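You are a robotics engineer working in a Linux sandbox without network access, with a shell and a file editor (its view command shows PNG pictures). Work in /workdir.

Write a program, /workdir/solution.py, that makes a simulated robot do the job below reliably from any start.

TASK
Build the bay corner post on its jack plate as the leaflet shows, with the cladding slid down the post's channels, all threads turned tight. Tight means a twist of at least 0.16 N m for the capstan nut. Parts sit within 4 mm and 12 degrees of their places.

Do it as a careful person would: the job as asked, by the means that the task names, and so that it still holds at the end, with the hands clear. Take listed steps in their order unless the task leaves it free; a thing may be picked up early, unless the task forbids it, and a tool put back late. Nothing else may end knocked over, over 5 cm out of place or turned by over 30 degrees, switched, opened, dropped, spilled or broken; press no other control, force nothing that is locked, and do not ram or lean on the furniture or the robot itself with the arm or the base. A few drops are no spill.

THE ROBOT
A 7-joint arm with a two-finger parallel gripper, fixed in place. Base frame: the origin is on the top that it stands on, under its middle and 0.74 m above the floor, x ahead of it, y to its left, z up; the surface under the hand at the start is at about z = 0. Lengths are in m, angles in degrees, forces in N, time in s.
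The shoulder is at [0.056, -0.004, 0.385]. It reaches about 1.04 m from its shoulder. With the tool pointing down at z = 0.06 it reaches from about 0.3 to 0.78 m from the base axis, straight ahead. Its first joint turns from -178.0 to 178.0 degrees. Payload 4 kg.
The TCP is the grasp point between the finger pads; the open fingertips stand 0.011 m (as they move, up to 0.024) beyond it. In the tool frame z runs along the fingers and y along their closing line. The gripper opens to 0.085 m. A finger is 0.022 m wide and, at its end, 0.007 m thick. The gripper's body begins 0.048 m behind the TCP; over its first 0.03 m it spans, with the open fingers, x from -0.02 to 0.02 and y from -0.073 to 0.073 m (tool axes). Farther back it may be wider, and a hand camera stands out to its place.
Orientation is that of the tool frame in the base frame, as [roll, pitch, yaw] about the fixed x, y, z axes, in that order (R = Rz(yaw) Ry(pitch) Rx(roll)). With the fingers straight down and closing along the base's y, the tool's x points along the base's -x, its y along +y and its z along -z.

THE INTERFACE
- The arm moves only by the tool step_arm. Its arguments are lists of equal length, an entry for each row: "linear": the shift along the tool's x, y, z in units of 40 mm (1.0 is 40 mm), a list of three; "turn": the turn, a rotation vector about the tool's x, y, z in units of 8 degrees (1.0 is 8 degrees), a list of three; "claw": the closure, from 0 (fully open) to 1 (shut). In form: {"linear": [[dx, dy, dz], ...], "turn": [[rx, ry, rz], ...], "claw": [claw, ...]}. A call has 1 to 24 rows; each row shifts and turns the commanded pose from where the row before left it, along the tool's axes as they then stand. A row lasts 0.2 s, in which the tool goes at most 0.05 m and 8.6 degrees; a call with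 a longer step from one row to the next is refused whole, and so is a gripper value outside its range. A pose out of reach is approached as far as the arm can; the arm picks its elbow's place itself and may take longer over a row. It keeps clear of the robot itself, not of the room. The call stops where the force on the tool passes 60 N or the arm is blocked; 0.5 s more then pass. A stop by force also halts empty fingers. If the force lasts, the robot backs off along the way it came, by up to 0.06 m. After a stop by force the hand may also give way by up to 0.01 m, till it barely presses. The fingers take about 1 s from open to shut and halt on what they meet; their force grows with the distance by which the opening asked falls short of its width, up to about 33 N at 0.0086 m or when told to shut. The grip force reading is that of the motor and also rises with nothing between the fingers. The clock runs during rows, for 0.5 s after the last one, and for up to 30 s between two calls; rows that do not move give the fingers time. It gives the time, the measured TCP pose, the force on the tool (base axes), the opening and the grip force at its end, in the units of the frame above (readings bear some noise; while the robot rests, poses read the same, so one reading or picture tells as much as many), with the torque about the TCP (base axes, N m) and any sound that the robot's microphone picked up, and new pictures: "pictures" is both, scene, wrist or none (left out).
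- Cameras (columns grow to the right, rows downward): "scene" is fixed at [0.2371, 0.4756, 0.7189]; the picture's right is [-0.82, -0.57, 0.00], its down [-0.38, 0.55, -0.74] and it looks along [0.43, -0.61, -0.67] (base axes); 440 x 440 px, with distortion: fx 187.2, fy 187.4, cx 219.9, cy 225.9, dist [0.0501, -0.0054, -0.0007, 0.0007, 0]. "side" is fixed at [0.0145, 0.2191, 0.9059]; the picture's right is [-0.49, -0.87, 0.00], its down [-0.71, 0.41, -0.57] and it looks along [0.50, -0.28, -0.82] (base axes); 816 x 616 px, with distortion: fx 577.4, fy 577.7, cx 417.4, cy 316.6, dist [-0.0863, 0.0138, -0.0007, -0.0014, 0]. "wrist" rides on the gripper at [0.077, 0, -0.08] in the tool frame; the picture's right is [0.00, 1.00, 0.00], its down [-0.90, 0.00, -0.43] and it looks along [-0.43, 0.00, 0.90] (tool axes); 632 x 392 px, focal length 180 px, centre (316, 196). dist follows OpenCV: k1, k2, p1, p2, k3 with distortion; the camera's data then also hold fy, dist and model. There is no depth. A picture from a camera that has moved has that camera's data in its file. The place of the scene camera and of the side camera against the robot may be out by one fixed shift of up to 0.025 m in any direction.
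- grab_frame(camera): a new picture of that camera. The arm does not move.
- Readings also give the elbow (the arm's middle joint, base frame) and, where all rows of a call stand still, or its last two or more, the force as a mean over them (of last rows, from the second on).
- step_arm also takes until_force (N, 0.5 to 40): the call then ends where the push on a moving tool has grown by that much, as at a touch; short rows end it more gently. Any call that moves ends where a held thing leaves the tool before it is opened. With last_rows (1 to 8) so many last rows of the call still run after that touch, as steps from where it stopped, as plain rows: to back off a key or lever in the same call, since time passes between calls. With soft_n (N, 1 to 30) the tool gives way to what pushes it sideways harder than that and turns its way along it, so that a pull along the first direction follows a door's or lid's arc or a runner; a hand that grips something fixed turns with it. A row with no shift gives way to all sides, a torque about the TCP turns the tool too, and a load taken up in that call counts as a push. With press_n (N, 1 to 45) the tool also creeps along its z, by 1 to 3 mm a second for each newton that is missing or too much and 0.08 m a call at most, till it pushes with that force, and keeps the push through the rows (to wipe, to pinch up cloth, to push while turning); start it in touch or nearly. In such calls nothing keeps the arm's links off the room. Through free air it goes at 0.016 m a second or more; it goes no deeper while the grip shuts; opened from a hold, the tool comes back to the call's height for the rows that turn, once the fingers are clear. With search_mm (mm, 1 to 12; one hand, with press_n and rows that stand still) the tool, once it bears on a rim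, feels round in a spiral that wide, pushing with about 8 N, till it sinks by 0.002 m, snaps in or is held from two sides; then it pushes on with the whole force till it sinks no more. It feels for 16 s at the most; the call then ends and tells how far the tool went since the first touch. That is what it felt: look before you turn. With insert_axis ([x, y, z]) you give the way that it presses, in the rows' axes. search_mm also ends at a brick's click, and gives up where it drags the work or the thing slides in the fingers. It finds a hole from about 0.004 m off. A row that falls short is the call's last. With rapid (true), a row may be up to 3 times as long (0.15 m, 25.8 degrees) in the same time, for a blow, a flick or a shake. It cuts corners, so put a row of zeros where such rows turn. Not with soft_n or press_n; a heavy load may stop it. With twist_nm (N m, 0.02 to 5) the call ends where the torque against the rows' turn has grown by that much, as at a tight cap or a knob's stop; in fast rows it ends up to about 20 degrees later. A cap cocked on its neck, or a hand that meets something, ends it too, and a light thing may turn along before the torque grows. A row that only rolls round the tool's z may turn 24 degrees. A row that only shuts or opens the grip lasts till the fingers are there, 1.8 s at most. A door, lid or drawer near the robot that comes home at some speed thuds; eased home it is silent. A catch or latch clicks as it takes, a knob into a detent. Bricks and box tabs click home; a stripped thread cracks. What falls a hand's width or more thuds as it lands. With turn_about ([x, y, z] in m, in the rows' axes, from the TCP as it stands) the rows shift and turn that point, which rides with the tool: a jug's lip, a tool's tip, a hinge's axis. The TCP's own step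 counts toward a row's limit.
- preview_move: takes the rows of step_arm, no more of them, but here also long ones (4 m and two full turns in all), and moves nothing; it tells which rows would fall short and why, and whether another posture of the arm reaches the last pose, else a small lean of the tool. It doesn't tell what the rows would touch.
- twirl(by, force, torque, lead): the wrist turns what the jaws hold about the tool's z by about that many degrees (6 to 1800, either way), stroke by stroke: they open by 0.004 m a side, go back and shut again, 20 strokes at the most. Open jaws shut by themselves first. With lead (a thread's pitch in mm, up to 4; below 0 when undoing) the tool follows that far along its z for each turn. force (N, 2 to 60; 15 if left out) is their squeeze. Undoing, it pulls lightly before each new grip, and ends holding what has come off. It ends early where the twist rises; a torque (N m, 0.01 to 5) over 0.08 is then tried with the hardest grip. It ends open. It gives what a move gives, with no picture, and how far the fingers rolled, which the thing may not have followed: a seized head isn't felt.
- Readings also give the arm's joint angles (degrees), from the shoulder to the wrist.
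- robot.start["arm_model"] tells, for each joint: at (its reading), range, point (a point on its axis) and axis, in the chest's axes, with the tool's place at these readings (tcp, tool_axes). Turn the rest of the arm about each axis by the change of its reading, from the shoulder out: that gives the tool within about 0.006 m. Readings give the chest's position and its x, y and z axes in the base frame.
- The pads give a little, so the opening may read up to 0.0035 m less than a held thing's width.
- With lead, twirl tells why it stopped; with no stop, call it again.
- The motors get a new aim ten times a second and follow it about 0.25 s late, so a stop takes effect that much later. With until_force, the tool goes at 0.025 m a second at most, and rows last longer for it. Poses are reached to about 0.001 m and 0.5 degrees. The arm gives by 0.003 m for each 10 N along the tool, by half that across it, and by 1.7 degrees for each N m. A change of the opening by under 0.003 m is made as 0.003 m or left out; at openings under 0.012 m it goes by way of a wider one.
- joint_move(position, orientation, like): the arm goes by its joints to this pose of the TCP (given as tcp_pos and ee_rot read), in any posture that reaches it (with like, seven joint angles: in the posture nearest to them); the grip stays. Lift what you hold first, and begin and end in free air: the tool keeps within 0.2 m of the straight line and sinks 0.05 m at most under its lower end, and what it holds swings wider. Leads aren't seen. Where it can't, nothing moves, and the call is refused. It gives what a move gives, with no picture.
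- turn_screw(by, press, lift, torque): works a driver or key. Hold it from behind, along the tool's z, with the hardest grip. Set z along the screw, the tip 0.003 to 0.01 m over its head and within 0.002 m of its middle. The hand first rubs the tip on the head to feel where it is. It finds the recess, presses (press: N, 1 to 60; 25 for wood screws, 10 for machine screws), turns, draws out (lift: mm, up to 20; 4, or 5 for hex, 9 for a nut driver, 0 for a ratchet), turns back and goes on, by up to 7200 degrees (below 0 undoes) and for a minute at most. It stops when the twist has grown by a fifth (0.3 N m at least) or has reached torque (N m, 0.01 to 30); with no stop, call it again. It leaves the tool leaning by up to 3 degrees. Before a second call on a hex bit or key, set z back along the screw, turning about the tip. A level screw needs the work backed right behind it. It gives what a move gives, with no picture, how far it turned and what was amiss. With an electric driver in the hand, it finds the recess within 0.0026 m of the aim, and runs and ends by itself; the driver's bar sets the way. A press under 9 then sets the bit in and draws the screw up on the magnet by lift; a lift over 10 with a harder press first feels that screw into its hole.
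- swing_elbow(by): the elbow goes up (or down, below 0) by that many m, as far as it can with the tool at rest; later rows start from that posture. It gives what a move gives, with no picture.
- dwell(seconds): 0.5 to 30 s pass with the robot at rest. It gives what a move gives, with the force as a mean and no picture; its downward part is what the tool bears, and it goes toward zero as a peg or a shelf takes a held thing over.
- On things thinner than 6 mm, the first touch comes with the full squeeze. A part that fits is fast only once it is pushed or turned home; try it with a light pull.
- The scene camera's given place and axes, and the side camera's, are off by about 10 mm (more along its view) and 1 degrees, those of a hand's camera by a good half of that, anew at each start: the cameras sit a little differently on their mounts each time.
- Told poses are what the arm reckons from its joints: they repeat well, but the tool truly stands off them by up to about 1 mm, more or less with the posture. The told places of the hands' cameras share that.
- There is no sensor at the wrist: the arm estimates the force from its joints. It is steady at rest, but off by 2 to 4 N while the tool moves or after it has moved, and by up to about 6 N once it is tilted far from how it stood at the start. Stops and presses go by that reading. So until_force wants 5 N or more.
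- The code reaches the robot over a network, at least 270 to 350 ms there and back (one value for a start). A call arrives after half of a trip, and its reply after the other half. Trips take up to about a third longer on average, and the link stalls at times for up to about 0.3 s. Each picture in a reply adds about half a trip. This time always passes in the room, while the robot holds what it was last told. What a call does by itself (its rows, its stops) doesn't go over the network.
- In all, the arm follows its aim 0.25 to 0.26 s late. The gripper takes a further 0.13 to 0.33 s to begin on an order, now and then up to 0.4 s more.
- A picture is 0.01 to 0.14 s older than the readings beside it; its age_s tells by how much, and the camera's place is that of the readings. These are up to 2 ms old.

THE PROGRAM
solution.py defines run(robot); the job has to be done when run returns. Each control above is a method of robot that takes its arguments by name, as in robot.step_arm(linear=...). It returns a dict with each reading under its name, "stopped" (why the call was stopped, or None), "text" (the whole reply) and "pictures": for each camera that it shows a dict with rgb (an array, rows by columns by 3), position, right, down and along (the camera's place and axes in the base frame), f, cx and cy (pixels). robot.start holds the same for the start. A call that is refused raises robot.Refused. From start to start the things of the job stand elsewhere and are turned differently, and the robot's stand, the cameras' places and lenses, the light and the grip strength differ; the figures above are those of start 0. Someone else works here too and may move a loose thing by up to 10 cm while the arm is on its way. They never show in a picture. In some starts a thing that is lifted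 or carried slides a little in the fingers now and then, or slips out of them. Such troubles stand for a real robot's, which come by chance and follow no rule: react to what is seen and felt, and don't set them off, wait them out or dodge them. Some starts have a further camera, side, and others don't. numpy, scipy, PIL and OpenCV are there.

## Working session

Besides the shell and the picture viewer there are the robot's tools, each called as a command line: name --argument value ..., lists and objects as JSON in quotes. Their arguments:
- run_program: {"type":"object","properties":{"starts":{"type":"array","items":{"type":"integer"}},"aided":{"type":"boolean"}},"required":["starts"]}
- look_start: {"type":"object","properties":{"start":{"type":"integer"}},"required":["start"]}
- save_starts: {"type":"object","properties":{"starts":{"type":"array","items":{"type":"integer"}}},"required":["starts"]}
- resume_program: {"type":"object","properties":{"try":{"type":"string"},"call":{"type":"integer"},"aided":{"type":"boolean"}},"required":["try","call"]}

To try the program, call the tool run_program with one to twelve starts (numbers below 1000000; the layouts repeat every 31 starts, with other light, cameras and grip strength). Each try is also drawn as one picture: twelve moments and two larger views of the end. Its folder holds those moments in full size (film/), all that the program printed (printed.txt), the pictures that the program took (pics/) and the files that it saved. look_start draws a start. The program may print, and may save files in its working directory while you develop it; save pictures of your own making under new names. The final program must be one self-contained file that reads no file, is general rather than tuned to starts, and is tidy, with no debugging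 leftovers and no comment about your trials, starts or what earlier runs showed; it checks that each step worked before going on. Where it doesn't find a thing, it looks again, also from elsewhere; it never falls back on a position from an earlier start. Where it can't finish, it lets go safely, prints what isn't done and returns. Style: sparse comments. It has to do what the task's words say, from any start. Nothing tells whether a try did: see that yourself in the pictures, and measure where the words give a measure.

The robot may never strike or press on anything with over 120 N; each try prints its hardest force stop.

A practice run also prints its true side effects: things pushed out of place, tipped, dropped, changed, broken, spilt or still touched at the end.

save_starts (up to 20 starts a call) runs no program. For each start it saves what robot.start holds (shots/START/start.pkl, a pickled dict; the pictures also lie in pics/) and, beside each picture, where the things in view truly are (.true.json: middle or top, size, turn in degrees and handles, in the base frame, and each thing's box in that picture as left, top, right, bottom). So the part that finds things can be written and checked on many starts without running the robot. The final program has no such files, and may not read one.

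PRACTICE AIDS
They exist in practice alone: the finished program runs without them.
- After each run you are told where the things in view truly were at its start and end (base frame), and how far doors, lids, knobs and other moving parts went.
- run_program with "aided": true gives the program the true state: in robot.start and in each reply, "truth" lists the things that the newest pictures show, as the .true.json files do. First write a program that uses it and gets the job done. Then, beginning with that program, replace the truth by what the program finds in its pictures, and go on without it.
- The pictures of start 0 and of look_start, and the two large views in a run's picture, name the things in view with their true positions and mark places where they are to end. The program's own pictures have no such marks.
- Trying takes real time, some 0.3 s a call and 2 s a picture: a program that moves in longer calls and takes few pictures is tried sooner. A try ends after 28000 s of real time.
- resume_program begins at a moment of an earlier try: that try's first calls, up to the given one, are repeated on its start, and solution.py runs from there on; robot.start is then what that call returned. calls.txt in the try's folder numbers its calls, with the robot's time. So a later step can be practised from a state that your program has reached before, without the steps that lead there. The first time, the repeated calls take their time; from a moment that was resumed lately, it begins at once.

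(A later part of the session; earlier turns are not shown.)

```bash
cd /workdir; ls; ls dev src; wc -l src/*; cat dev/build.sh; cat dev/tent.py
```

```text
dev
pics
runs
shots
solution.py
src
start0
dev:
D3.pkl
M3.pkl
a.txt
b.txt
base.py
build.sh
chaos.py
data.py
dbg.py
dev
e1.py
e2.py
geo.py
gfit.py
gs.py
kin.py
lay.pkl
lib.py
m_scene0.jpg
m_scene1.jpg
m_scene2.jpg
m_scene3.jpg
m_side0.jpg
m_side1.jpg
m_side2.jpg
m_side3.jpg
m_wrist0.jpg
m_wrist1.jpg
m_wrist2.jpg
m_wrist3.jpg
ov.py
ov.txt
ov2.py
pics.py
replay.py
runs
slips.py
src_015
st_015_start0_362.pkl
st_016_start14_140.pkl
st_017_start19_404.pkl
state.py
t1.py
t10.py
t11.py
t12.py
t13.py
t14.py
t15.py
t16.py
t17.py
t18.py
t19.py
t2.py
t20.py
t21.py
t22.py
t23.py
t24.py
t25.py
t26.py
t27.py
t28.py
t29.py
t3.py
t30.py
t31.py
t32.py
t33.py
t34.py
t4.py
t5.py
t6.py
t7.py
t8.py
t9.py
tent.py
tent2.py
trace.py
v.jpg
v.png
vis.py
x1.py
x2.py
x3.py

src:
a_geometry.py
b_shapes.py
c_arm.py
d_eye.py
e_finder.py
f_mover.py
g_survey.py
h_planner.py
i_job.py
  142 src/a_geometry.py
  248 src/b_shapes.py
   97 src/c_arm.py
  203 src/d_eye.py
  142 src/e_finder.py
  131 src/f_mover.py
  164 src/g_survey.py
  197 src/h_planner.py
  260 src/i_job.py
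 1584 total
#!/bin/bash
# usage: build.sh extra files...
cd /workdir; cat src/[a-z]_*.py > solution.py; for f in "$@"; do cat dev/$f >> solution.py; done; python3 -c "import ast;ast.parse(open('/workdir/solution.py').read())"

def run(robot):
    global _F,_R
    _F=open('dbg.txt','w',buffering=1); _R=Spy(robot)
    try:
        j=Job(_R); parts=[Thing(k) for k in ORDER]; j.survey(parts); p=parts[4]; a=j.arm
        pl=j.plan_shifting(p); j.pick(p,*pl[:3]); G=pl[3]; d=G[:3,:3]@polar(1,225)
        G=raised(swung(G,G[:3,3],np.cross(UP,d)*42),.004); j.travel(G@inv(j.grip)); j.release(.02); a.follow([a.aim]*3); j.rise()
        j.recover(p,parts[0]); print('cover',_rel(j,p.pose),np.degrees(np.arcsin(p.pose[2,:3])))
        pickle.dump(dict(mount=j.eye.mount,bench=j.bench,fixed=[(t.kind,t.pose) for t in j.fixed],loose=[(t.kind,t.pose) for t in j.loose],built=[]),open('state.pkl','wb'))
    finally: _R.save()
```

```bash
cd /workdir; cat src/a_geometry.py src/b_shapes.py src/c_arm.py
```

```text
"""Builds the bay corner post on its jack plate: nut, washer, foot, post, cover, adaptors, head.

Everything is located with the wrist camera, by fitting edge models of the parts to its pictures.
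Poses are 4x4 matrices in metres; angles are in degrees.
"""
import itertools
from collections import namedtuple
from functools import lru_cache

import cv2
import numpy as np
from scipy.spatial import ConvexHull
from scipy.spatial.transform import Rotation

MM = 0.001
UP = np.array([0.0, 0.0, 1.0])
FLIP = np.diag([1.0, -1.0, -1.0])
MAST = np.array([-0.06, 0.16])


class Trouble(Exception):
    pass


class Lost(Trouble):
    """A part is not where it was thought to be."""

    def __init__(self, part, why):
        super().__init__(f"the {part.kind} {why}")
        self.part = part


# ---------------------------------------------------------------- geometry

def rot(degrees):
    return cv2.Rodrigues(np.radians(np.asarray(degrees, float)))[0]


def rotvec(R):
    return np.degrees(Rotation.from_matrix(R).as_rotvec())


def rot_z(degrees):
    return rot([0, 0, degrees])


def frame(p=(0, 0, 0), R=np.eye(3)):
    T = np.eye(4)
    T[:3, :3], T[:3, 3] = R, p
    return T


def inv(T):
    return frame(-T[:3, :3].T @ T[:3, 3], T[:3, :3].T)


def apply(T, points):
    return np.asarray(points) @ T[:3, :3].T + T[:3, 3]


def shifted(T, by):
    return frame(by) @ T


def raised(T, by):
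    return shifted(T, UP * by)


def backed(T, by):
    return T @ frame([0, 0, -by])


def spun(T, degrees):
    return T @ frame(R=rot_z(degrees))


def swung(T, point, degrees):
    """T turned about a point by a rotation vector."""
    return frame(point, rot(degrees)) @ frame(-np.asarray(point)) @ T


def nudge(x):
    """A small motion from three shifts in mm and three turns in degrees."""
    return frame(np.asarray(x[:3]) * MM, rot(x[3:6]))


def norm(v):
    return np.linalg.norm(v, axis=-1)


def wrap(degrees, period=360.0):
    return (degrees + period / 2) % period - period / 2


def polar(r, degrees, z=0.0):
    return np.array([r * np.cos(np.radians(degrees)), r * np.sin(np.radians(degrees)), z])


def bearing(v):
    return np.degrees(np.arctan2(v[1], v[0]))


def tilt(T):
    return np.degrees(np.arccos(np.clip(T[2, 2], -1, 1)))


def apart(A, B):
    return norm(A[:3, 3] - B[:3, 3]), norm(rotvec(A[:3, :3].T @ B[:3, :3]))


def between(A, B, step, turn=8.0):
    """Poses on the straight way from A to B, without A."""
    shift, spin = B[:3, 3] - A[:3, 3], rotvec(A[:3, :3].T @ B[:3, :3])
    n = int(max(1, np.ceil(norm(shift) / step), np.ceil(norm(spin) / turn)))
    return [frame(A[:3, 3] + s * shift, A[:3, :3] @ rot(s * spin)) for s in np.arange(1, n + 1) / n]


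def hand_pose(p, heading, lean=0.0):
    """Fingers down, the camera's side towards heading, the fingers leaning that way."""
    return frame(p, rot_z(heading) @ rot([0, -lean, 0]) @ FLIP)


def rect(x0, x1, y0, y1):
    return np.array([[x0, y0], [x1, y0], [x1, y1], [x0, y1]], float)


def square(half):
    return rect(-half, half, -half, half)


def disc(r, n=16):
    return np.array([polar(r, a)[:2] for a in np.arange(n) * 360 / n])


def at_z(poly, z):
    return np.c_[poly, np.full(len(poly), float(z))]


def turned(poly, degrees):
    return np.asarray(poly, float) @ rot_z(degrees)[:2, :2].T


# ---------------------------------------------------------------- shapes

class Shape:
    """Edges to look for, and convex solids that hide and block. Built in mm, kept in m."""

    def __init__(self, spacing=1.5):
        self.spacing = spacing
        self.points, self.tangents = np.zeros((0, 3)), np.zeros((0, 3))
        self.solids, self.corners, self.skin, self.core = [], np.zeros((0, 3)), np.zeros((0, 3)), np.zeros((0, 3))

    def add(self, points, tangents):
        self.points = np.r_[self.points, points * MM]
        self.tangents = np.r_[self.tangents, np.broadcast_to(tangents, points.shape)]

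    def line(self, a, b, sparse=1.0):
        a, b = np.array(a, float), np.array(b, float)
        length = norm(b - a) - 1.6
        if length > 0:
            n = max(1, round(length / self.spacing / sparse))
            way = (b - a) / norm(b - a)
            self.add(a + np.outer(0.8 + (np.arange(n) + 0.5) / n * length, way), way)

    def path(self, poly, z):
        corners = at_z(poly, z)
        for a, b in zip(corners, corners[1:]):
            self.line(a, b)

    def loop(self, poly, z):
        self.path(np.r_[poly, poly[:1]], z)

    def circle(self, r, z, centre=(0, 0)):
        rim = disc(1, max(12, int(2 * np.pi * r / self.spacing)))
        self.add(at_z(rim * r + centre, z), at_z(turned(rim, 90), 0))

    def uprights(self, poly, z0, z1):
        for x, y in poly:
            self.line([x, y, z0], [x, y, z1], sparse=2.5)

    def solid(self, poly, z0, z1, top=None):
        self.hull(np.r_[at_z(poly, z0), at_z(poly if top is None else top, z1)])

    def hull(self, corners):
        corners = np.asarray(corners) * MM
        hull = ConvexHull(corners)
        self.solids.append(np.unique(hull.equations.round(7), axis=0))
        self.corners = np.r_[self.corners, corners]
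        self.core = np.r_[self.core, 0.7 * corners + 0.3 * corners.mean(0)]
        self.middle = (self.corners.min(0) + self.corners.max(0)) / 2
        self.radius = norm(self.corners - self.middle).max()
        sides = {tuple(sorted(pair)) for face in hull.simplices for pair in itertools.combinations(face, 2)}
        skin = np.concatenate([np.linspace(corners[i], corners[j], 2 + int(norm(corners[i] - corners[j]) / 0.012))
                               for i, j in sides])
        self.skin = np.r_[self.skin, skin[np.unique(np.round(skin / 0.004), axis=0, return_index=True)[1]]]

    def distance(self, points):
        """A lower bound of each point's distance from the solids; negative inside."""
        return np.min([(points @ s[:, :3].T + s[:, 3]).max(1) for s in self.solids], axis=0)

    def hides(self, points, eye, grow=-0.0001):
        hidden = np.zeros(len(points), bool)
        for s in self.solids:
            a = points @ s[:, :3].T + s[:, 3] - grow
            b = s[:, :3] @ eye + s[:, 3] - grow
            t = a / np.where(np.abs(a - b) < 1e-12, 1e-12, a - b)
            enter = np.where(a > 0, np.where(b > 0, 2, t), 0).max(1)
            leave = np.where((a <= 0) & (b > 0), t, 1).min(1)
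            hidden |= enter < leave
        return hidden


def plate_shape():
    s = Shape(2.0)
    s.loop(square(49.8), 7.7)
    s.solid(square(50), 0, 7.7)
    for side in range(0, 360, 90):
        s.circle(4, 8, turned([39, 39], side))
        s.path(turned([[52, -35.5], [67.5, -35.5], [67.5, 35.5], [52, 35.5]], side), 7)
        s.solid(turned(rect(50.5, 67.5, -35.5, 35.5), side), 0, 7)
    s.solid(disc(7, 8), 8, 59)
    return s


def nut_shape():
    s = Shape()
    for r, z in ((22, 16.2), (22, 1.5), (9.7, 18), (7.8, 16.2)):
        s.circle(r, z)
    s.solid(disc(22, 24), 1.5, 16.2)
    return s


def washer_shape():
    s = Shape()
    for r, z in ((18, 7.3), (18, 0.7), (8.5, 7.7)):
        s.circle(r, z)
    s.solid(disc(18, 24), 0.7, 7.3)
    return s


def foot_shape():
    s = Shape()
    for half, z in ((40, 0), (40, 5), (16.5, 25), (13.5, 30)):
        s.loop(square(half), z)
    s.solid(square(40), 0, 5)
    s.solid(square(16.5), 5, 25)
    s.solid(square(16.5), 25, 30, square(13.5))
    return s


def head_shape():
    s = Shape()
    s.loop(square(40), 18)
    s.loop(square(40), 23)
    s.circle(16.8, 39.7)
    s.solid(square(16.5), 0, 18)
    s.solid(square(40), 18, 23)
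    s.solid(disc(16.8), 23, 39.7)
    return s


def post_shape():
    s = Shape()
    half = [[20, 9], [24.5, 9], [24.5, 5], [27, 5], [27, 12], [20, 12], [20, 20]]
    face = np.r_[np.multiply(half[::-1], [1, -1]), half]
    s.loop(square(17), 110)
    s.solid(square(20), 0, 110)
    for side in range(0, 360, 90):
        s.path(turned(face, side), 110)
        s.path(turned(face, side), 0)
        s.uprights(turned([[27, 12], [27, -12], [27, 5], [27, -5], [20, 20]], side), 0, 110)
        for sign in (1, -1):
            s.solid(turned(rect(20, 27, 9 * sign, 12 * sign), side), 0, 110)
            s.solid(turned(rect(24.5, 27, 5 * sign, 9 * sign), side), 0, 110)
    return s


def add_rib(s, side):
    """The T-rib of a cladding part, tapered at both ends; the frame is the post's."""
    tip = turned([[27.5, 2], [23, 2], [23, 5], [21.5, 5], [21.5, -5], [23, -5], [23, -2], [27.5, -2]], side)
    s.path(tip, 110)
    s.path(tip, 0)
    s.uprights(turned([[20.6, 8.4], [20.6, -8.4]], side), 6, 104)
    end, full = turned(rect(21.5, 23, -5, 5), side), turned(rect(20.6, 23.9, -8.4, 8.4), side)
    s.hull(np.r_[at_z(end, 0), at_z(full, 6), at_z(full, 104), at_z(end, 110)])
    s.solid(turned(rect(23, 27.5, -2, 2), side), 0, 110)


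def adaptor_shape():
    s = Shape()
    half = [[27.5, 2], [27.5, 27], [43, 27], [43, 23.5], [37.5, 23.5]]
    for z in (0, 110):
        s.path(np.r_[half, np.multiply(half[::-1], [1, -1])], z)
        for y0, y1 in ((-23.3, -9.7), (-6.9, 6.9), (9.7, 23.3)):
            s.loop(rect(30.2, 34.8, y0, y1), z)
    s.uprights(rect(27.5, 43, -27, 27), 0, 110)
    s.solid(rect(27.5, 37.5, -27, 27), 0, 110)
    s.solid(rect(37.5, 43, 23.5, 27), 0, 110)
    s.solid(rect(37.5, 43, -27, -23.5), 0, 110)
    add_rib(s, 0)
    return s


def cover_shape():
    s = Shape()
    for side, mirror in ((0, np.eye(2)), (90, np.eye(2)[::-1])):
        for z in (0, 110):
            s.path([[27.5, 27.5], [27.5, 2]] @ mirror, z)
            s.path([[27.5, -2], [27.5, -27], [37.5, -27], [37.5, 27.5]] @ mirror, z)
            s.loop(rect(30, 35, -24.2, 0) @ mirror, z)
            s.loop(rect(30, 35, 2.5, 26.5) @ mirror, z)
        s.uprights([[27.5, -27], [37.5, -27]] @ mirror, 0, 110)
        s.solid(rect(27.5, 37.5, -27, 27.5) @ mirror, 0, 110)
        add_rib(s, side)
    s.solid(np.r_[[[0, 0]], disc(10)[:5]] + 27.5, 0, 110)
    return s


def leaflet_shape():
    s = Shape(6.0)
    face = [[-210, 0, 4], [210, 0, 4], [210, 150, 264], [-210, 150, 264]]
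    for a, b in zip(face, face[1:] + face[:1]):
        s.line(a, b)
    s.hull(face + [[x, y, 0] for x in (-210, 210) for y in (0, 193)])
    return s


def finger_reach(gap):
    """How far the fingertips stand beyond the TCP at this opening."""
    return 0.011 + np.sqrt(0.0571**2 - (gap / 2 - 0.005) ** 2) - np.sqrt(0.0571**2 - 0.0375**2)


@lru_cache(None)
def hand_shape(gap_mm, with_camera=True):
    s = Shape()
    y, tip = gap_mm / 2, finger_reach(gap_mm * MM) / MM
    for sign in (1, -1):
        s.solid(rect(-11, 11, sign * y, sign * (y + 9)), tip - 38, tip, rect(-11, 11, sign * y, sign * (y + 7)))
        s.solid(rect(-20, 20, sign * 5, sign * max(y + 33, 62)), -100, tip - 36,
                rect(-20, 20, sign * (y + 1), sign * (y + 33)))
    s.solid(rect(-20, 20, -45, 45), -90, -48)
    s.solid(disc(44, 10), -200, -82)
    s.solid(rect(-60, -35, -20, 20), -132, -82)
    if with_camera:
        s.solid(rect(40, 102, -18, 18), -128, -80)
        s.solid(rect(30, 80, -48, 48), -185, -132)
    return s


def stand_shape():
    s = Shape()
    s.solid(rect(-100, 123, -131, 218), 0, 105)
    s.solid(disc(85, 12) + [56, -4], 105, 470)
    s.solid(disc(60, 8) + MAST / MM, 105, 900)
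    return s


SHAPES = {"stand": stand_shape(), "leaflet": leaflet_shape(), "plate": plate_shape(), "nut": nut_shape(),
          "washer": washer_shape(), "foot": foot_shape(), "post": post_shape(), "cover": cover_shape(),
          "adaptor": adaptor_shape(), "head": head_shape()}
PERIOD = {"plate": 90, "nut": 0, "washer": 0, "foot": 90, "post": 90, "cover": 360, "adaptor": 360, "head": 90,
          "leaflet": 360}


class Thing:
    def __init__(self, kind, pose=None):
        self.kind, self.pose = kind, pose
        self.shape = SHAPES[kind]
        self.dimmest_lying = -np.inf

    @property
    def middle(self):
        return apply(self.pose, self.shape.middle)

    @property
    def corners(self):
        return apply(self.pose, self.shape.corners)

    def distance(self, shape, pose):
        T = inv(self.pose) @ pose
        rough = norm(apply(T, shape.middle) - self.shape.middle) - shape.radius - self.shape.radius
        if rough > 0.05:
            return rough
        return min(self.shape.distance(apply(T, shape.skin)).min(),
                   shape.distance(apply(inv(T), self.shape.skin)).min())

    def hides(self, points, eye):
        return self.shape.hides(apply(inv(self.pose), points), apply(inv(self.pose), eye))


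# ---------------------------------------------------------------- arm

class Kinematics:
    UPPER, FORE, HAND = 0.4208, 0.3143, 0.3095

    def __init__(self, start):
        model = start["arm_model"]
        chest = frame(start["chest position"], np.array(start["chest axes"]).T)
        self.at, self.range = np.array(model["at"], float), np.array(model["range"], float)
        self.points = apply(chest, model["point"])
        self.axes = np.array(model["axis"]) @ chest[:3, :3].T
        self.axes /= norm(self.axes)[:, None]
        self.tool = chest @ frame(model["tcp"], rot(rotvec(np.array(model["tool_axes"]).T)))
        self.shoulder = np.r_[self.points[0, :2], self.points[1, 2]]

    def forward(self, q):
        """The tool's pose, and a point on each joint's axis."""
        T, points = np.eye(4), []
        for p, axis, turn in zip(self.points, self.axes, q - self.at):
            points.append(apply(T, p))
            R = rot(axis * turn)
            T = T @ frame(p - R @ p, R)
        return T @ self.tool, np.array(points)

    def solve(self, T, spare=5.0):
        """Joint angles for a tool pose, with the elbow as high as the joints' ranges allow; or None."""
        d = T[:3, 3] - self.HAND * T[:3, 2] - self.shoulder
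        a, b, c = self.UPPER, self.FORE, norm(d)
        if not 0.2 < c < a + b - 0.008:
            return None
        lift = np.degrees(np.arccos(d[2] / c) - np.arccos((a * a + c * c - b * b) / (2 * a * c)))
        bend = 180 - np.degrees(np.arccos((a * a + b * b - c * c) / (2 * a * b)))
        for swivel in (0, 8, -8, 16, -16, 24, -24):
            upper = rot(d / c * swivel) @ rot_z(bearing(d)) @ rot([0, lift, 0])
            wrist = (upper @ rot([0, bend, 0])).T @ T[:3, :3] @ rot_z(180)
            q = np.r_[self.angles(upper, bearing(d)), bend, self.angles(wrist, 0)] * [1, 1, -1, 1, -1, 1, -1]
            limb = np.linspace(upper[:, 2] * a, d, 8) + self.shoulder
            if (np.all((q > self.range[:, 0] + spare) & (q < self.range[:, 1] - spare))
                    and norm(limb[:, :2] - MAST).min() > 0.135):
                return q
        return None

    @staticmethod
    def angles(R, near):
        """R as turns about z, y and z, the first within a quarter turn of near."""
        first = near + (wrap(bearing(R[:, 2]) - near, 180) if norm(R[:2, 2]) > 0.02 else 0)
        rest = rot_z(-first) @ R
        return first, np.degrees(np.arctan2(rest[0, 2], rest[2, 2])), np.degrees(np.arctan2(rest[1, 0], rest[1, 1]))


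class Arm:
    def __init__(self, robot):
        self.robot, self.kin = robot, Kinematics(robot.start)
        self.claw = 0.0
        self.read(robot.start)

    def read(self, reply, aim=None):
        self.reply, self.stopped = reply, reply["stopped"]
        self.pose = frame(reply["tcp_pos"], Rotation.from_euler("xyz", reply["ee_rot"], degrees=True).as_matrix())
        self.joints, self.gap = np.array(reply["joint angles"], float), reply["finger_gap"]
        self.force = np.array(reply["wrist_force"])
        on_aim = aim is not None and not self.stopped and np.all(np.less(apart(aim, self.pose), (0.003, 1.5)))
        self.aim = aim if on_aim else self.pose

    def follow(self, poses, **options):
        """Runs through the poses; False if the arm was stopped."""
        for i in range(0, len(poses), 24):
            chain = [self.aim] + poses[i:i + 24]
            steps = [inv(a) @ b for a, b in zip(chain, chain[1:])]
            self.read(self.robot.step_arm(linear=[(s[:3, 3] / 0.04).tolist() for s in steps],
                                          turn=[(rotvec(s[:3, :3]) / 8).tolist() for s in steps],
                                          claw=[self.claw] * len(steps), **options), chain[-1])
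            if self.stopped:
                return False
        return True

    def line(self, T, step=0.03, **options):
        return self.follow(between(self.aim, T, step), **options)

    def settle(self, T, point=(0, 0, 0)):
        """Trims the aim until this point of the tool truly stands where T puts it."""
        for _ in range(5):
            miss, spin = apply(T, point) - apply(self.pose, point), rotvec(T[:3, :3] @ self.pose[:3, :3].T)
            if norm(miss[:2]) < 0.0005 and norm(spin) < 0.6:
                return
            self.line(shifted(swung(self.aim, apply(self.aim, point), spin * (norm(spin) > 0.4)), miss * [0.7, 0.7, 0]))

    def swing(self, T, q):
        angles = Rotation.from_matrix(T[:3, :3]).as_euler("xyz", degrees=True)
        self.read(self.robot.joint_move(position=T[:3, 3].tolist(), orientation=angles.tolist(), like=q.tolist()), T)
        return not self.stopped

    def open_to(self, gap):
        self.claw = float(np.clip(1 - gap / 0.085, 0, 1))
        self.follow([self.aim])
```

```bash
cd /workdir; cat src/d_eye.py src/e_finder.py src/f_mover.py
```

```text
# ---------------------------------------------------------------- camera

NOMINAL_MOUNT = frame([0.0768, 0.0, -0.0805], rot([0, -25.49, 0]) @ rot_z(90))


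def sample(image, uv, how=cv2.INTER_LINEAR):
    uv = uv.astype(np.float32)
    return cv2.remap(image, uv[..., 0], uv[..., 1], how)


def gradients(image):
    return [cv2.Scharr(image, -1, dx, 1 - dx, scale=1 / 32) for dx in (1, 0)]


def edge_field(gx, gy, grain):
    """Cosine and sine of twice the gradient's direction, fading where it is weak."""
    xx, yy, xy = (np.einsum("ijk,ijk->ij", a, b) for a, b in ((gx, gx), (gy, gy), (gx, gy)))
    return np.dstack([xx - yy, 2 * xy]) / (xx + yy + (3 * grain + 1.5) ** 2)[..., None]


class View:
    """A wrist picture with the tool's pose and what the hand hides in it."""

    def __init__(self, picture, gap):
        self.rgb = cv2.GaussianBlur(picture["rgb"].astype(np.float32), (0, 0), 0.6)
        self.f, self.centre = picture["f"], np.array([picture["cx"], picture["cy"]]) - 0.5
        self.size = np.array(self.rgb.shape[1::-1])
        axes = np.array([picture[k] for k in ("right", "down", "along")]).T
        self.tool = frame(picture["position"], rot(rotvec(axes))) @ inv(NOMINAL_MOUNT)
        self.hand = hand_shape(round(gap / MM), False)
        self.gx, self.gy = gradients(self.rgb)
        self.grain = max(0.5, float(np.median(norm(self.gx[:len(self.gx) // 2]))))
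        self.field = edge_field(self.gx, self.gy, self.grain)
        self.mask = None, None

    def clear(self, mount):
        """1 where the picture shows the room, 0 on the hand and at the border."""
        if self.mask[0] is not mount:
            uv = np.dstack(np.meshgrid(*(np.arange(3.5, n, 8) for n in self.size)))
            rays = np.dstack([(uv - self.centre) / self.f, np.ones(uv.shape[:2])]).reshape(-1, 3)
            hand = self.hand.hides(apply(mount, rays * 0.3), mount[:3, 3], 0.004).reshape(uv.shape[:2])
            clear = cv2.resize(np.float32(~hand), tuple(self.size.tolist()))
            self.mask = mount, np.pad(clear[3:-3, 3:-3], 3)
        return self.mask[1]

    def pixels(self, points):
        return self.centre + self.f * points[..., :2] / np.maximum(points[..., 2:], 1e-3)

    def edges(self, uv, normal, reach):
        """Along each normal: the offset of the likeliest edge, its weight and its signed contrast."""
        offsets = np.arange(-reach - 0.5, reach + 0.51, 0.25)
        at = uv[:, None] + normal[:, None] * offsets[:, None]
        slope = (sample(self.gx, at, cv2.INTER_CUBIC) * normal[:, None, :1]
                 + sample(self.gy, at, cv2.INTER_CUBIC) * normal[:, None, 1:])
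        g = norm(slope)
        inner = g[:, 2:-2]
        merit = ((inner >= g[:, 1:-3]) & (inner > g[:, 3:-1])) * np.sqrt(inner) * np.exp(-0.7 * (offsets[2:-2] / reach) ** 2)
        rows, k = np.arange(len(uv)), merit.argmax(1) + 2
        low, top, high = g[rows, k - 2], g[rows, k], g[rows, k + 2]
        offset = offsets[k] + np.clip(0.25 * (high - low) / np.maximum(2 * top - low - high, 1e-6), -0.25, 0.25)
        weight = (merit.max(1) > 0) * top**2 / (top**2 + (4 * self.grain + 2) ** 2)
        contrast = slope[rows, k].sum(1) / (sample(self.rgb, at[rows, k][:, None])[:, 0].sum(1) + 10)
        return offset, weight, np.clip(3 * contrast, -1, 1)


class Sight:
    """The edge points of a shape that one view can see."""

    def __init__(self, view, camera, shape, pose, others=()):
        self.view, self.shape = view, shape
        T = inv(camera) @ pose
        uv = view.pixels(apply(T, shape.points))
        along = view.pixels(apply(T, shape.points + shape.tangents * MM)) - uv
        keep = np.nonzero(np.all((uv > 4) & (uv < view.size - 5), axis=1) & (apply(T, shape.points)[:, 2] > 0.02)
                          & (norm(along) > 0.2 * view.f * MM / norm(apply(T, shape.middle))))[0]
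        blockers = [(shape, pose, -0.0001), (view.hand, view.tool, 0.0015)]
        for blocker, where, grow in blockers + [(t.shape, t.pose, -0.0001) for t in others]:
            if len(keep):
                local = inv(where)
                keep = keep[~blocker.hides(apply(local @ pose, shape.points[keep]), apply(local, camera[:3, 3]), grow)]
        self.points, self.tangents = shape.points[keep], shape.tangents[keep]

    def __len__(self):
        return len(self.points)

    def project(self, T):
        uv = self.view.pixels(apply(T, self.points))
        along = self.view.pixels(apply(T, self.points + self.tangents * MM)) - uv
        return uv, along[:, ::-1] * [-1, 1] / (norm(along)[:, None] + 1e-9)

    def match(self, T, reach):
        uv, self.normal = self.project(T)
        offset, self.weight, self.contrast = self.view.edges(uv, self.normal, reach)
        self.found = uv + self.normal * offset[:, None]

    def misses(self, T, bleed):
        """Pixels from the found edges; bright faces bleed a little over their outline."""
        return ((self.view.pixels(apply(T, self.points)) - self.found) * self.normal).sum(1) - bleed * self.contrast


def adjust(sights, place, sigma, reaches):
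    """Robust least squares on edges. place(x) gives the shape's pose in each camera; x has the prior 0 +- sigma."""
    sigma = np.r_[sigma, 0.2]
    x = np.zeros(len(sigma))

    def misses(x):
        return np.concatenate([s.misses(T, x[-1] - 0.1) for s, T in zip(sights, place(x))])

    for reach in reaches:
        for s, T in zip(sights, place(x)):
            s.match(T, reach)
        weight = np.concatenate([s.weight for s in sights])
        r = misses(x)
        J = np.array([(misses(x + 0.01 * e) - r) / 0.01 for e in np.eye(len(x))]).T
        dx = np.zeros(len(x))
        for _ in range(5):
            w = weight / (1 + ((r + J @ dx) / (0.3 * reach)) ** 2) ** 2 / 0.5**2
            H = J.T @ (J * w[:, None]) + np.diag(sigma**-2.0)
            dx = -np.linalg.solve(H, J.T @ (w * r) + x / sigma**2)
        x = x + dx
    return x, np.mean(weight * np.exp(-(misses(x) / 0.6) ** 2))


class Eye:
    def __init__(self):
        self.mount = NOMINAL_MOUNT

    def camera(self, view):
        return view.tool @ self.mount

    def sights(self, shape, pose, views, others):
        sights = [Sight(v, self.camera(v), shape, pose, others) for v in views]
        return [s for s in sights if len(s) >= 12]

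    def fit(self, shape, pose, views, sigma, others=(), reaches=(3, 2, 1.5, 1.2, 1.2), pivot=None):
        """The pose that suits the views best, and the share of its edges that were found. sigma is in base axes."""
        sights = self.sights(shape, pose, views, others)
        if not sights:
            return pose, 0.0
        pivot = frame(apply(pose, shape.middle) if pivot is None else pivot)
        cameras = [inv(self.camera(s.view)) for s in sights]

        def moved(x):
            return pivot @ nudge(x) @ inv(pivot) @ pose

        x, quality = adjust(sights, lambda x: [c @ moved(x) for c in cameras], sigma, reaches)
        return moved(x), quality

    def search(self, shape, poses, views, span, step, others=(), axes=((1, 0, 0), (0, 1, 0))):
        """Tries each pose on a grid of shifts; gives the best placing and its score."""
        ticks = np.arange(-round(span / step), round(span / step) + 1) * step
        shifts = np.array(list(itertools.product(ticks, ticks))) @ np.array(axes, float)
        best = (poses[0], -1.0)
        for pose in poses:
            total, count = np.zeros(len(shifts)), 0
            for s in self.sights(shape, pose, views, others):
                T = inv(self.camera(s.view))
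                every = slice(None, None, 1 + len(s) // 160)
                normal = s.project(T @ pose)[1][every]
                points = apply(T @ pose, s.points[every]).astype(np.float32)
                field = sample(s.view.field, s.view.pixels(points + (shifts @ T[:3, :3].T).astype(np.float32)[:, None]))
                total += field[..., 0] @ (normal[:, 0] ** 2 - normal[:, 1] ** 2) + field[..., 1] @ (2 * normal.prod(1))
                count += len(normal)
            if count and total.max() / (count + 20) > best[1]:
                best = (shifted(pose, shifts[total.argmax()]), total.max() / (count + 20))
        return best

    def calibrate(self, plate, views, others=()):
        """Finds how the camera sits on the hand, from views of the plate at several headings and heights."""
        seen = []
        for view in views:
            turns = [spun(plate.pose, a) for a in (-4, -2, 0, 2, 4)]
            pose, _ = self.search(plate.shape, turns, [view], 0.024, 0.0015, others)
            pose, quality = self.fit(plate.shape, pose, [view], [5, 5, 8, 1, 1, 3], others, (4, 3, 2, 1.5, 1.2))
            if quality > 0.3:
                seen.append((view, inv(self.camera(view)) @ pose))
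        if len(seen) < 4:
            return False

        def place(x):
            pose = plate.pose @ nudge([x[6], x[7], 0, 0, 0, x[8]])
            return [inv(v.tool @ nudge(x[9 + 6 * i:]) @ NOMINAL_MOUNT @ nudge(x)) @ pose for i, (v, _) in enumerate(seen)]

        def corners(poses):
            return np.concatenate([v.pixels(apply(T, plate.shape.corners[:8])).ravel() for (v, _), T in zip(seen, poses)])

        sigma = np.r_[8, 8, 8, 1, 1, 1, 20, 20, 5, np.tile([0.2, 0.2, 0.3, 0.03, 0.03, 0.03], len(seen))]
        x = np.zeros(len(sigma))
        for _ in range(3):
            r = corners(place(x)) - corners([T for _, T in seen])
            J = np.array([(corners(place(x + 0.01 * e)) - corners(place(x))) / 0.01 for e in np.eye(len(x))]).T
            x -= np.linalg.solve(J.T @ J / 0.3**2 + np.diag(sigma**-2.0), J.T @ r / 0.3**2 + x / sigma**2)
        sights = [Sight(v, v.tool @ NOMINAL_MOUNT @ nudge(x), plate.shape, v.tool @ NOMINAL_MOUNT @ nudge(x) @ T, others)
                  for v, T in seen]
        x[9:] = 0
        dx, quality = adjust(sights, lambda d: place(x + d[:-1]), sigma, (2, 1.5, 1.2, 1.2))
        x += dx[:-1]
        if quality > 0.45:
            self.mount = NOMINAL_MOUNT @ nudge(x)
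            plate.pose = plate.pose @ nudge([x[6], x[7], 0, 0, 0, x[8]])
        return quality > 0.45




# ---------------------------------------------------------------- finding things

PROFILES = ("post", "cover", "adaptor")
# How far a part tips when it falls over, and towards which headings in its own frame.
FALLS = {"post": (90, (0, 45)), "adaptor": (90, (0, 90, 180)), "cover": (90, (0, 225)), "head": (37.5, (0,))}
# Logarithms of red over green, blue over green and brightness, against the bench's: lowest and highest.
COLOURS = {"foot": ((0.4, 3), (-1, 1), (-3, 3)), "head": ((-1, 0), (0.12, 2), (-3, 3)),
           "nut": ((0.1, 1), (-3, -0.1), (-3, 3)), "washer": ((-0.05, 0.2), (-0.03, 0.2), (-3, 0)),
           "cover": ((-0.05, 0.2), (-0.05, 0.2), (-3, -0.1)), "post": ((0.04, 0.25), (-0.1, 0.15), (-0.7, 3)),
           "adaptor": ((0.05, 0.25), (-0.1, 0.15), (-0.3, 3))}
# Heights of what a fallen part may have landed on: the bench or the plate, and other parts.
LOW, HIGH = (0, 0.008), (0.018, 0.03, 0.045)
FLAT, ASKEW = [3, 3, 0.3, 0.05, 0.05, 4], [4, 4, 4, 5, 5, 5]


def rests(kind, lifts=()):
    """How a part stands, its middle over the origin; with lifts, also how it lies, on supports of these heights."""
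    shape, (tip, headings) = SHAPES[kind], FALLS.get(kind, (0, ()))
    turns = [np.eye(3)] + [rot([0, tip, 0]) @ rot_z(-heading) for heading in headings if lifts]
    return [frame([*-(R @ shape.middle)[:2], lift - (shape.corners @ R[2]).min()], R)
            for lift in lifts or (0,) for R in turns]


class Chart:
    """Edge directions on level planes over a patch of the bench, pooled over several views."""

    def __init__(self, eye, views, origin, half_x, half_y, cell=0.002):
        self.eye, self.views, self.origin, self.cell = eye, views, origin, cell
        xs, ys = (np.arange(-half, half, cell) for half in (half_x, half_y))
        self.cells = np.dstack([*np.meshgrid(xs, ys), np.zeros((len(ys), len(xs)))]).astype(np.float32)
        self.layers = {}

    def layer(self, z):
        if z not in self.layers:
            total, weights = 0, 0.3
            for view in self.views:
                T = (inv(self.eye.camera(view)) @ raised(self.origin, z)).astype(np.float32)
                points = apply(T, self.cells)
                uv = view.pixels(points)
                weight = sample(view.clear(self.eye.mount), uv) * np.minimum(1.5, 0.16 / (points**2).sum(2))
                total = total + edge_field(*gradients(sample(view.rgb, uv)), view.grain) * weight[..., None]
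                weights = weights + weight[..., None]
            self.layers[z] = cv2.GaussianBlur((total / weights).astype(np.float32), (0, 0), 0.6)
        return self.layers[z]

    def score(self, shape, pose, top):
        points, tangents = apply(pose, shape.points[top]), shape.tangents[top] @ pose[:3, :3].T
        double = -(tangents[:, 0] + 1j * tangents[:, 1]) ** 2
        reach = int(shape.radius / self.cell) + 2
        column, row = (np.round(points[:, :2] / self.cell).astype(int) + reach).T
        levels = np.round(points[:, 2] / 0.004)
        score = 0
        for level in np.unique(levels):
            kernel, here = np.zeros((2 * reach + 1,) * 2, complex), levels == level
            np.add.at(kernel, (row[here], column[here]), double[here])
            for channel, part in zip(cv2.split(self.layer(level * 0.004)), (kernel.real, kernel.imag)):
                score = score + cv2.filter2D(channel, -1, part, borderType=cv2.BORDER_CONSTANT)
        return score / len(points)

    def propose(self, kind, rest, count, taken=(), yaws=None):
        """The likeliest places for a part that rests in this way, away from the things in taken."""
        shape = SHAPES[kind]
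        up = rest[2, :3]
        top = (np.abs(shape.tangents @ up) < 0.65) & ~shape.hides(shape.points + up * 0.0025, up * 9, 0.0005)
        period = PERIOD[kind] if tilt(rest) < 1 else 360
        poses = [frame(R=rot_z(yaw)) @ rest for yaw in yaws or range(0, max(period, 1), 5)]
        best, which = np.full(self.cells.shape[:2], -1.0), np.zeros(self.cells.shape[:2], int)
        for i, pose in enumerate(poses):
            score = self.score(shape, pose, top)
            which[score > best] = i
            best = np.maximum(best, score)
        for thing in taken:
            middles = apply(inv(thing.pose) @ self.origin, self.cells + UP * apply(rest, shape.middle)[2])
            best[thing.shape.distance(middles.reshape(-1, 3)).reshape(best.shape) < 0.003] = -1
        for _ in range(count):
            peak = np.unravel_index(best.argmax(), best.shape)
            yield best[peak], self.origin @ shifted(poses[which[peak]], self.cells[peak])
            best[norm(self.cells - self.cells[peak]) < 7 * self.cell] = -1


def tint(eye, thing, views, others):
    """A thing's colour against the bench's, as in COLOURS."""
    basis = np.array([[1, -1, 0], [0, -1, 1], [1 / 3] * 3]).T
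    ring = np.array([polar(r, a) for r in (0.07, 0.1, 0.13) for a in range(0, 360, 15)]) + thing.middle * [1, 1, 0]

    def colours(view, points, blockers):
        camera = eye.camera(view)
        uv = view.pixels(apply(inv(camera), points))[None]
        keep = sample(view.clear(eye.mount), uv)[0] > 0.9
        for blocker in blockers:
            keep &= ~blocker.hides(points, camera[:3, 3])
        return np.log(sample(view.rgb, uv)[0][keep] + 8) @ basis

    pairs = [(colours(v, apply(thing.pose, thing.shape.core), others), colours(v, ring, others + [thing])) for v in views]
    tints = [np.median(own, axis=0) - np.median(bench, axis=0) for own, bench in pairs if min(len(own), len(bench)) >= 5]
    return np.median(tints, axis=0) if tints else np.zeros(3)


def best_views(eye, thing, views, others, count=4):
    """The views that show the thing largest and most completely."""
    def distance(view):
        return norm(eye.camera(view)[:3, 3] - thing.middle)

    def worth(view):
        return len(Sight(view, eye.camera(view), thing.shape, thing.pose, others)) / distance(view)

    return sorted(sorted(views, key=distance)[:2 * count], key=worth)[-count:]


def judge(eye, part, pose, views, others, sigma=FLAT, reaches=(2.5, 2, 1.5, 1.2, 1.2)):
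    """Fits a part to the views. Gives how well its edges and its colour agree, up to 1, and the pose."""
    thing = Thing(part.kind, pose)
    views = best_views(eye, thing, views, others)
    thing.pose, quality = eye.fit(thing.shape, pose, views, sigma, others, reaches)
    score = eye.search(thing.shape, [thing.pose], views, 0, 1, others)[1]
    colour, (low, high) = tint(eye, thing, views, others), np.transpose(COLOURS[part.kind])
    if tilt(pose) > 60:
        low[2] = max(low[2], part.dimmest_lying)
    off = np.maximum(0, np.maximum(low - colour, colour - high)) / [0.08, 0.08, 0.3]
    return (quality + score) / 2 * np.exp(-off @ off), thing.pose


def leanings(eye, shape, guess, views, others):
    """The likeliest poses near a guess, for a part that may lean on something."""
    def best(poses, count):
        heights = [(P, lift - apply(P, shape.corners)[:, 2].min()) for P in poses for lift in (0, 0.006, 0.012)]
        found = ranked(eye.search(shape, [raised(P, h)], views, 0.016, 0.002, others)[::-1] for P, h in heights)
        return [pose for _, pose in found[:count]]

    def tipped(pose, axis, angles):
        return [swung(pose, apply(pose, shape.middle), axis * angle) for angle in angles]

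    lying, slopes = tilt(guess) > 60, (0, -4, 4, -8, 8, -13, 13, -18, 18, -24, 24)
    axis = guess[:3, 2 if lying else 1]
    rolled = best(tipped(guess, axis, range(0, 360, 6) if lying else slopes), 3)
    return best([P for pose in rolled for P in tipped(pose, np.cross(UP, axis), slopes)], 3)


def ranked(pairs):
    return sorted(pairs, key=lambda pair: -pair[0])


# ---------------------------------------------------------------- moving among things

class Mover:
    OVERHEAD = 0.14

    def __init__(self, robot):
        self.robot, self.arm, self.eye = robot, Arm(robot), Eye()
        self.kin = self.arm.kin
        self.fixed, self.loose, self.built = [Thing("stand", frame())], [], []
        self.bench, self.overhead = None, 0.34
        self.held, self.grip, self.width, self.came_from = None, None, 0.0, None

    def others(self, *skip):
        return [t for t in self.fixed + self.loose + self.built if t is not self.held and t not in skip]

    def bodies(self, T, gap=None):
        hand = hand_shape(round((self.arm.gap if gap is None else gap) / MM))
        return [(hand, T)] + ([(self.held.shape, T @ self.grip)] if self.held else [])

    def lowest(self, T):
        return min(apply(pose, shape.corners)[:, 2].min() for shape, pose in self.bodies(T))

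    def room(self, T, gap=None, skip=(), q=None):
        """How far the hand, its load and the forearm stay from everything else."""
        things, bodies = self.others(*skip), self.bodies(T, gap)
        room = min(t.distance(*body) for t in things for body in bodies)
        if q is not None:
            elbow, wrist = self.kin.forward(q)[1][[3, 5]]
            limb = np.r_[np.linspace(elbow, wrist, 8), np.linspace(wrist, apply(T, [0, 0, -0.22]), 3)]
            room = min([room, limb[:, 2].min() - 0.075, self.from_walls(limb) - 0.075]
                       + [t.shape.distance(apply(inv(t.pose), limb)).min() - 0.075 for t in things[1:]])
        return min(room, self.from_walls(apply(T, bodies[0][0].corners)))

    def from_walls(self, points):
        if self.bench is None:
            return np.inf
        x, y, _ = apply(inv(self.bench), points).T
        return min(x.min() + 0.63, 0.44 - y.max())

    def ladder(self, T, height):
        """Poses from T upwards till the lowest point has this height, or as far as the arm reaches by drawing in."""
        rise = max(0.0, height - self.lowest(T))
        out = T[:3, 3] - self.kin.HAND * T[:3, 2] - self.kin.shoulder
        inward = polar(0.01 if norm(out) < 0.45 else -0.01, bearing(out))
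        poses, steps = [T], 0
        for h in np.linspace(0, rise, 1 + int(np.ceil(rise / 0.02 - 0.05)))[1:]:
            while self.kin.solve(shifted(T, UP * h + inward * steps)) is None:
                steps += 1
                if steps > 150 * h:
                    return poses
            poses.append(shifted(T, UP * h + inward * steps))
        return poses

    def sweep(self, q0, q1):
        return np.linspace(q0, q1, 2 + int(np.max(np.abs(q1 - q0) * [3, 3, 2, 3, 1, 1.5, 0.6]) / 12))

    def route(self, T):
        """The way up, the joint angles to swing to, and the way down to T."""
        arm = self.arm
        for height in self.overhead + np.arange(0.005, 0.3, 0.03):
            up, down = self.ladder(arm.aim, height), self.ladder(T, height)
            start, end = arm.joints if len(up) < 3 else self.kin.solve(up[-1]), self.kin.solve(down[-1])
            if end is None:
                break
            path = ((self.kin.forward(q)[0], q) for q in self.sweep(start, end)[1:])
            if all(self.lowest(P) > self.overhead - 0.01 and self.room(P, q=q) > 0.015 for P, q in path):
                return up, end, down[::-1]
        raise Trouble("there is no free way for the arm")

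    def travel(self, T):
        """Goes to T over everything that stands on the bench."""
        arm = self.arm
        up, end, down = self.route(T)
        self.go(*up[1:])
        hops = np.linspace(arm.joints, end, 2 + int(np.max(np.abs(end - arm.joints)[:4]) / 65))
        for before, q in zip(hops, hops[1:]):
            P = down[0] if np.allclose(q, end) else self.kin.forward(q)[0]
            try:
                arm.swing(P, q)
            except self.robot.Refused:
                self.go(*[self.kin.forward(k)[0] for k in self.sweep(before, q)[1:-1]], P)
            self.check_move()
        if apart(arm.pose, down[0])[0] > 0.01:
            raise Trouble("the arm did not get there")
        self.go(*down[1:])

    def go(self, *poses, step=0.03):
        if poses:
            self.arm.follow([P for A, B in zip((self.arm.aim,) + poses, poses) for P in between(A, B, step)])
            self.check_move()

    def check_move(self, touch=False):
        arm, part = self.arm, self.held
        if part:
            part.pose = arm.pose @ self.grip
            if "left the tool" in (arm.stopped or "") or arm.gap < self.width - 0.006:
                self.held = None
                raise Lost(part, "slipped out of the fingers")
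        if arm.stopped and not touch:
            raise Trouble("the arm was stopped: " + arm.stopped)

    def lower(self, T, force, step=0.006):
        """Goes straight to T unless it touches something on the way; False if it did."""
        self.arm.line(T, step, until_force=force)
        self.check_move(touch=True)
        return not self.arm.stopped

    def rise(self):
        self.go(*self.ladder(self.arm.aim, self.overhead + 0.005)[1:])

    def picture(self):
        return View(self.robot.grab_frame(camera="wrist")["pictures"]["wrist"], self.arm.gap)

    def look_at(self, point, heading, distance, aside=0.0, leans=(12, 0, 24, -12, 36, -24, 48, -36, 60)):
        """A list with one view of the point, clear of the fingers; empty if the arm can't get one."""
        ray = rot([0, aside, 0]) @ [0, -0.2, 1]
        for lean, turn in itertools.product(leans, (0, 20, -20)):
            T = hand_pose([0, 0, 0], heading + turn, lean)
            T = shifted(T, point - apply(T @ NOMINAL_MOUNT, ray / norm(ray) * distance))
            T = raised(T, max(0.0, self.overhead + 0.005 - self.lowest(T)))
            q = self.kin.solve(T)
            if q is not None and abs(q[2]) < 15 and self.room(T, q=q) > 0.04:
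                try:
                    self.route(T)
                except Trouble:
                    continue
                self.travel(T)
                return [self.picture()]
        return []
```

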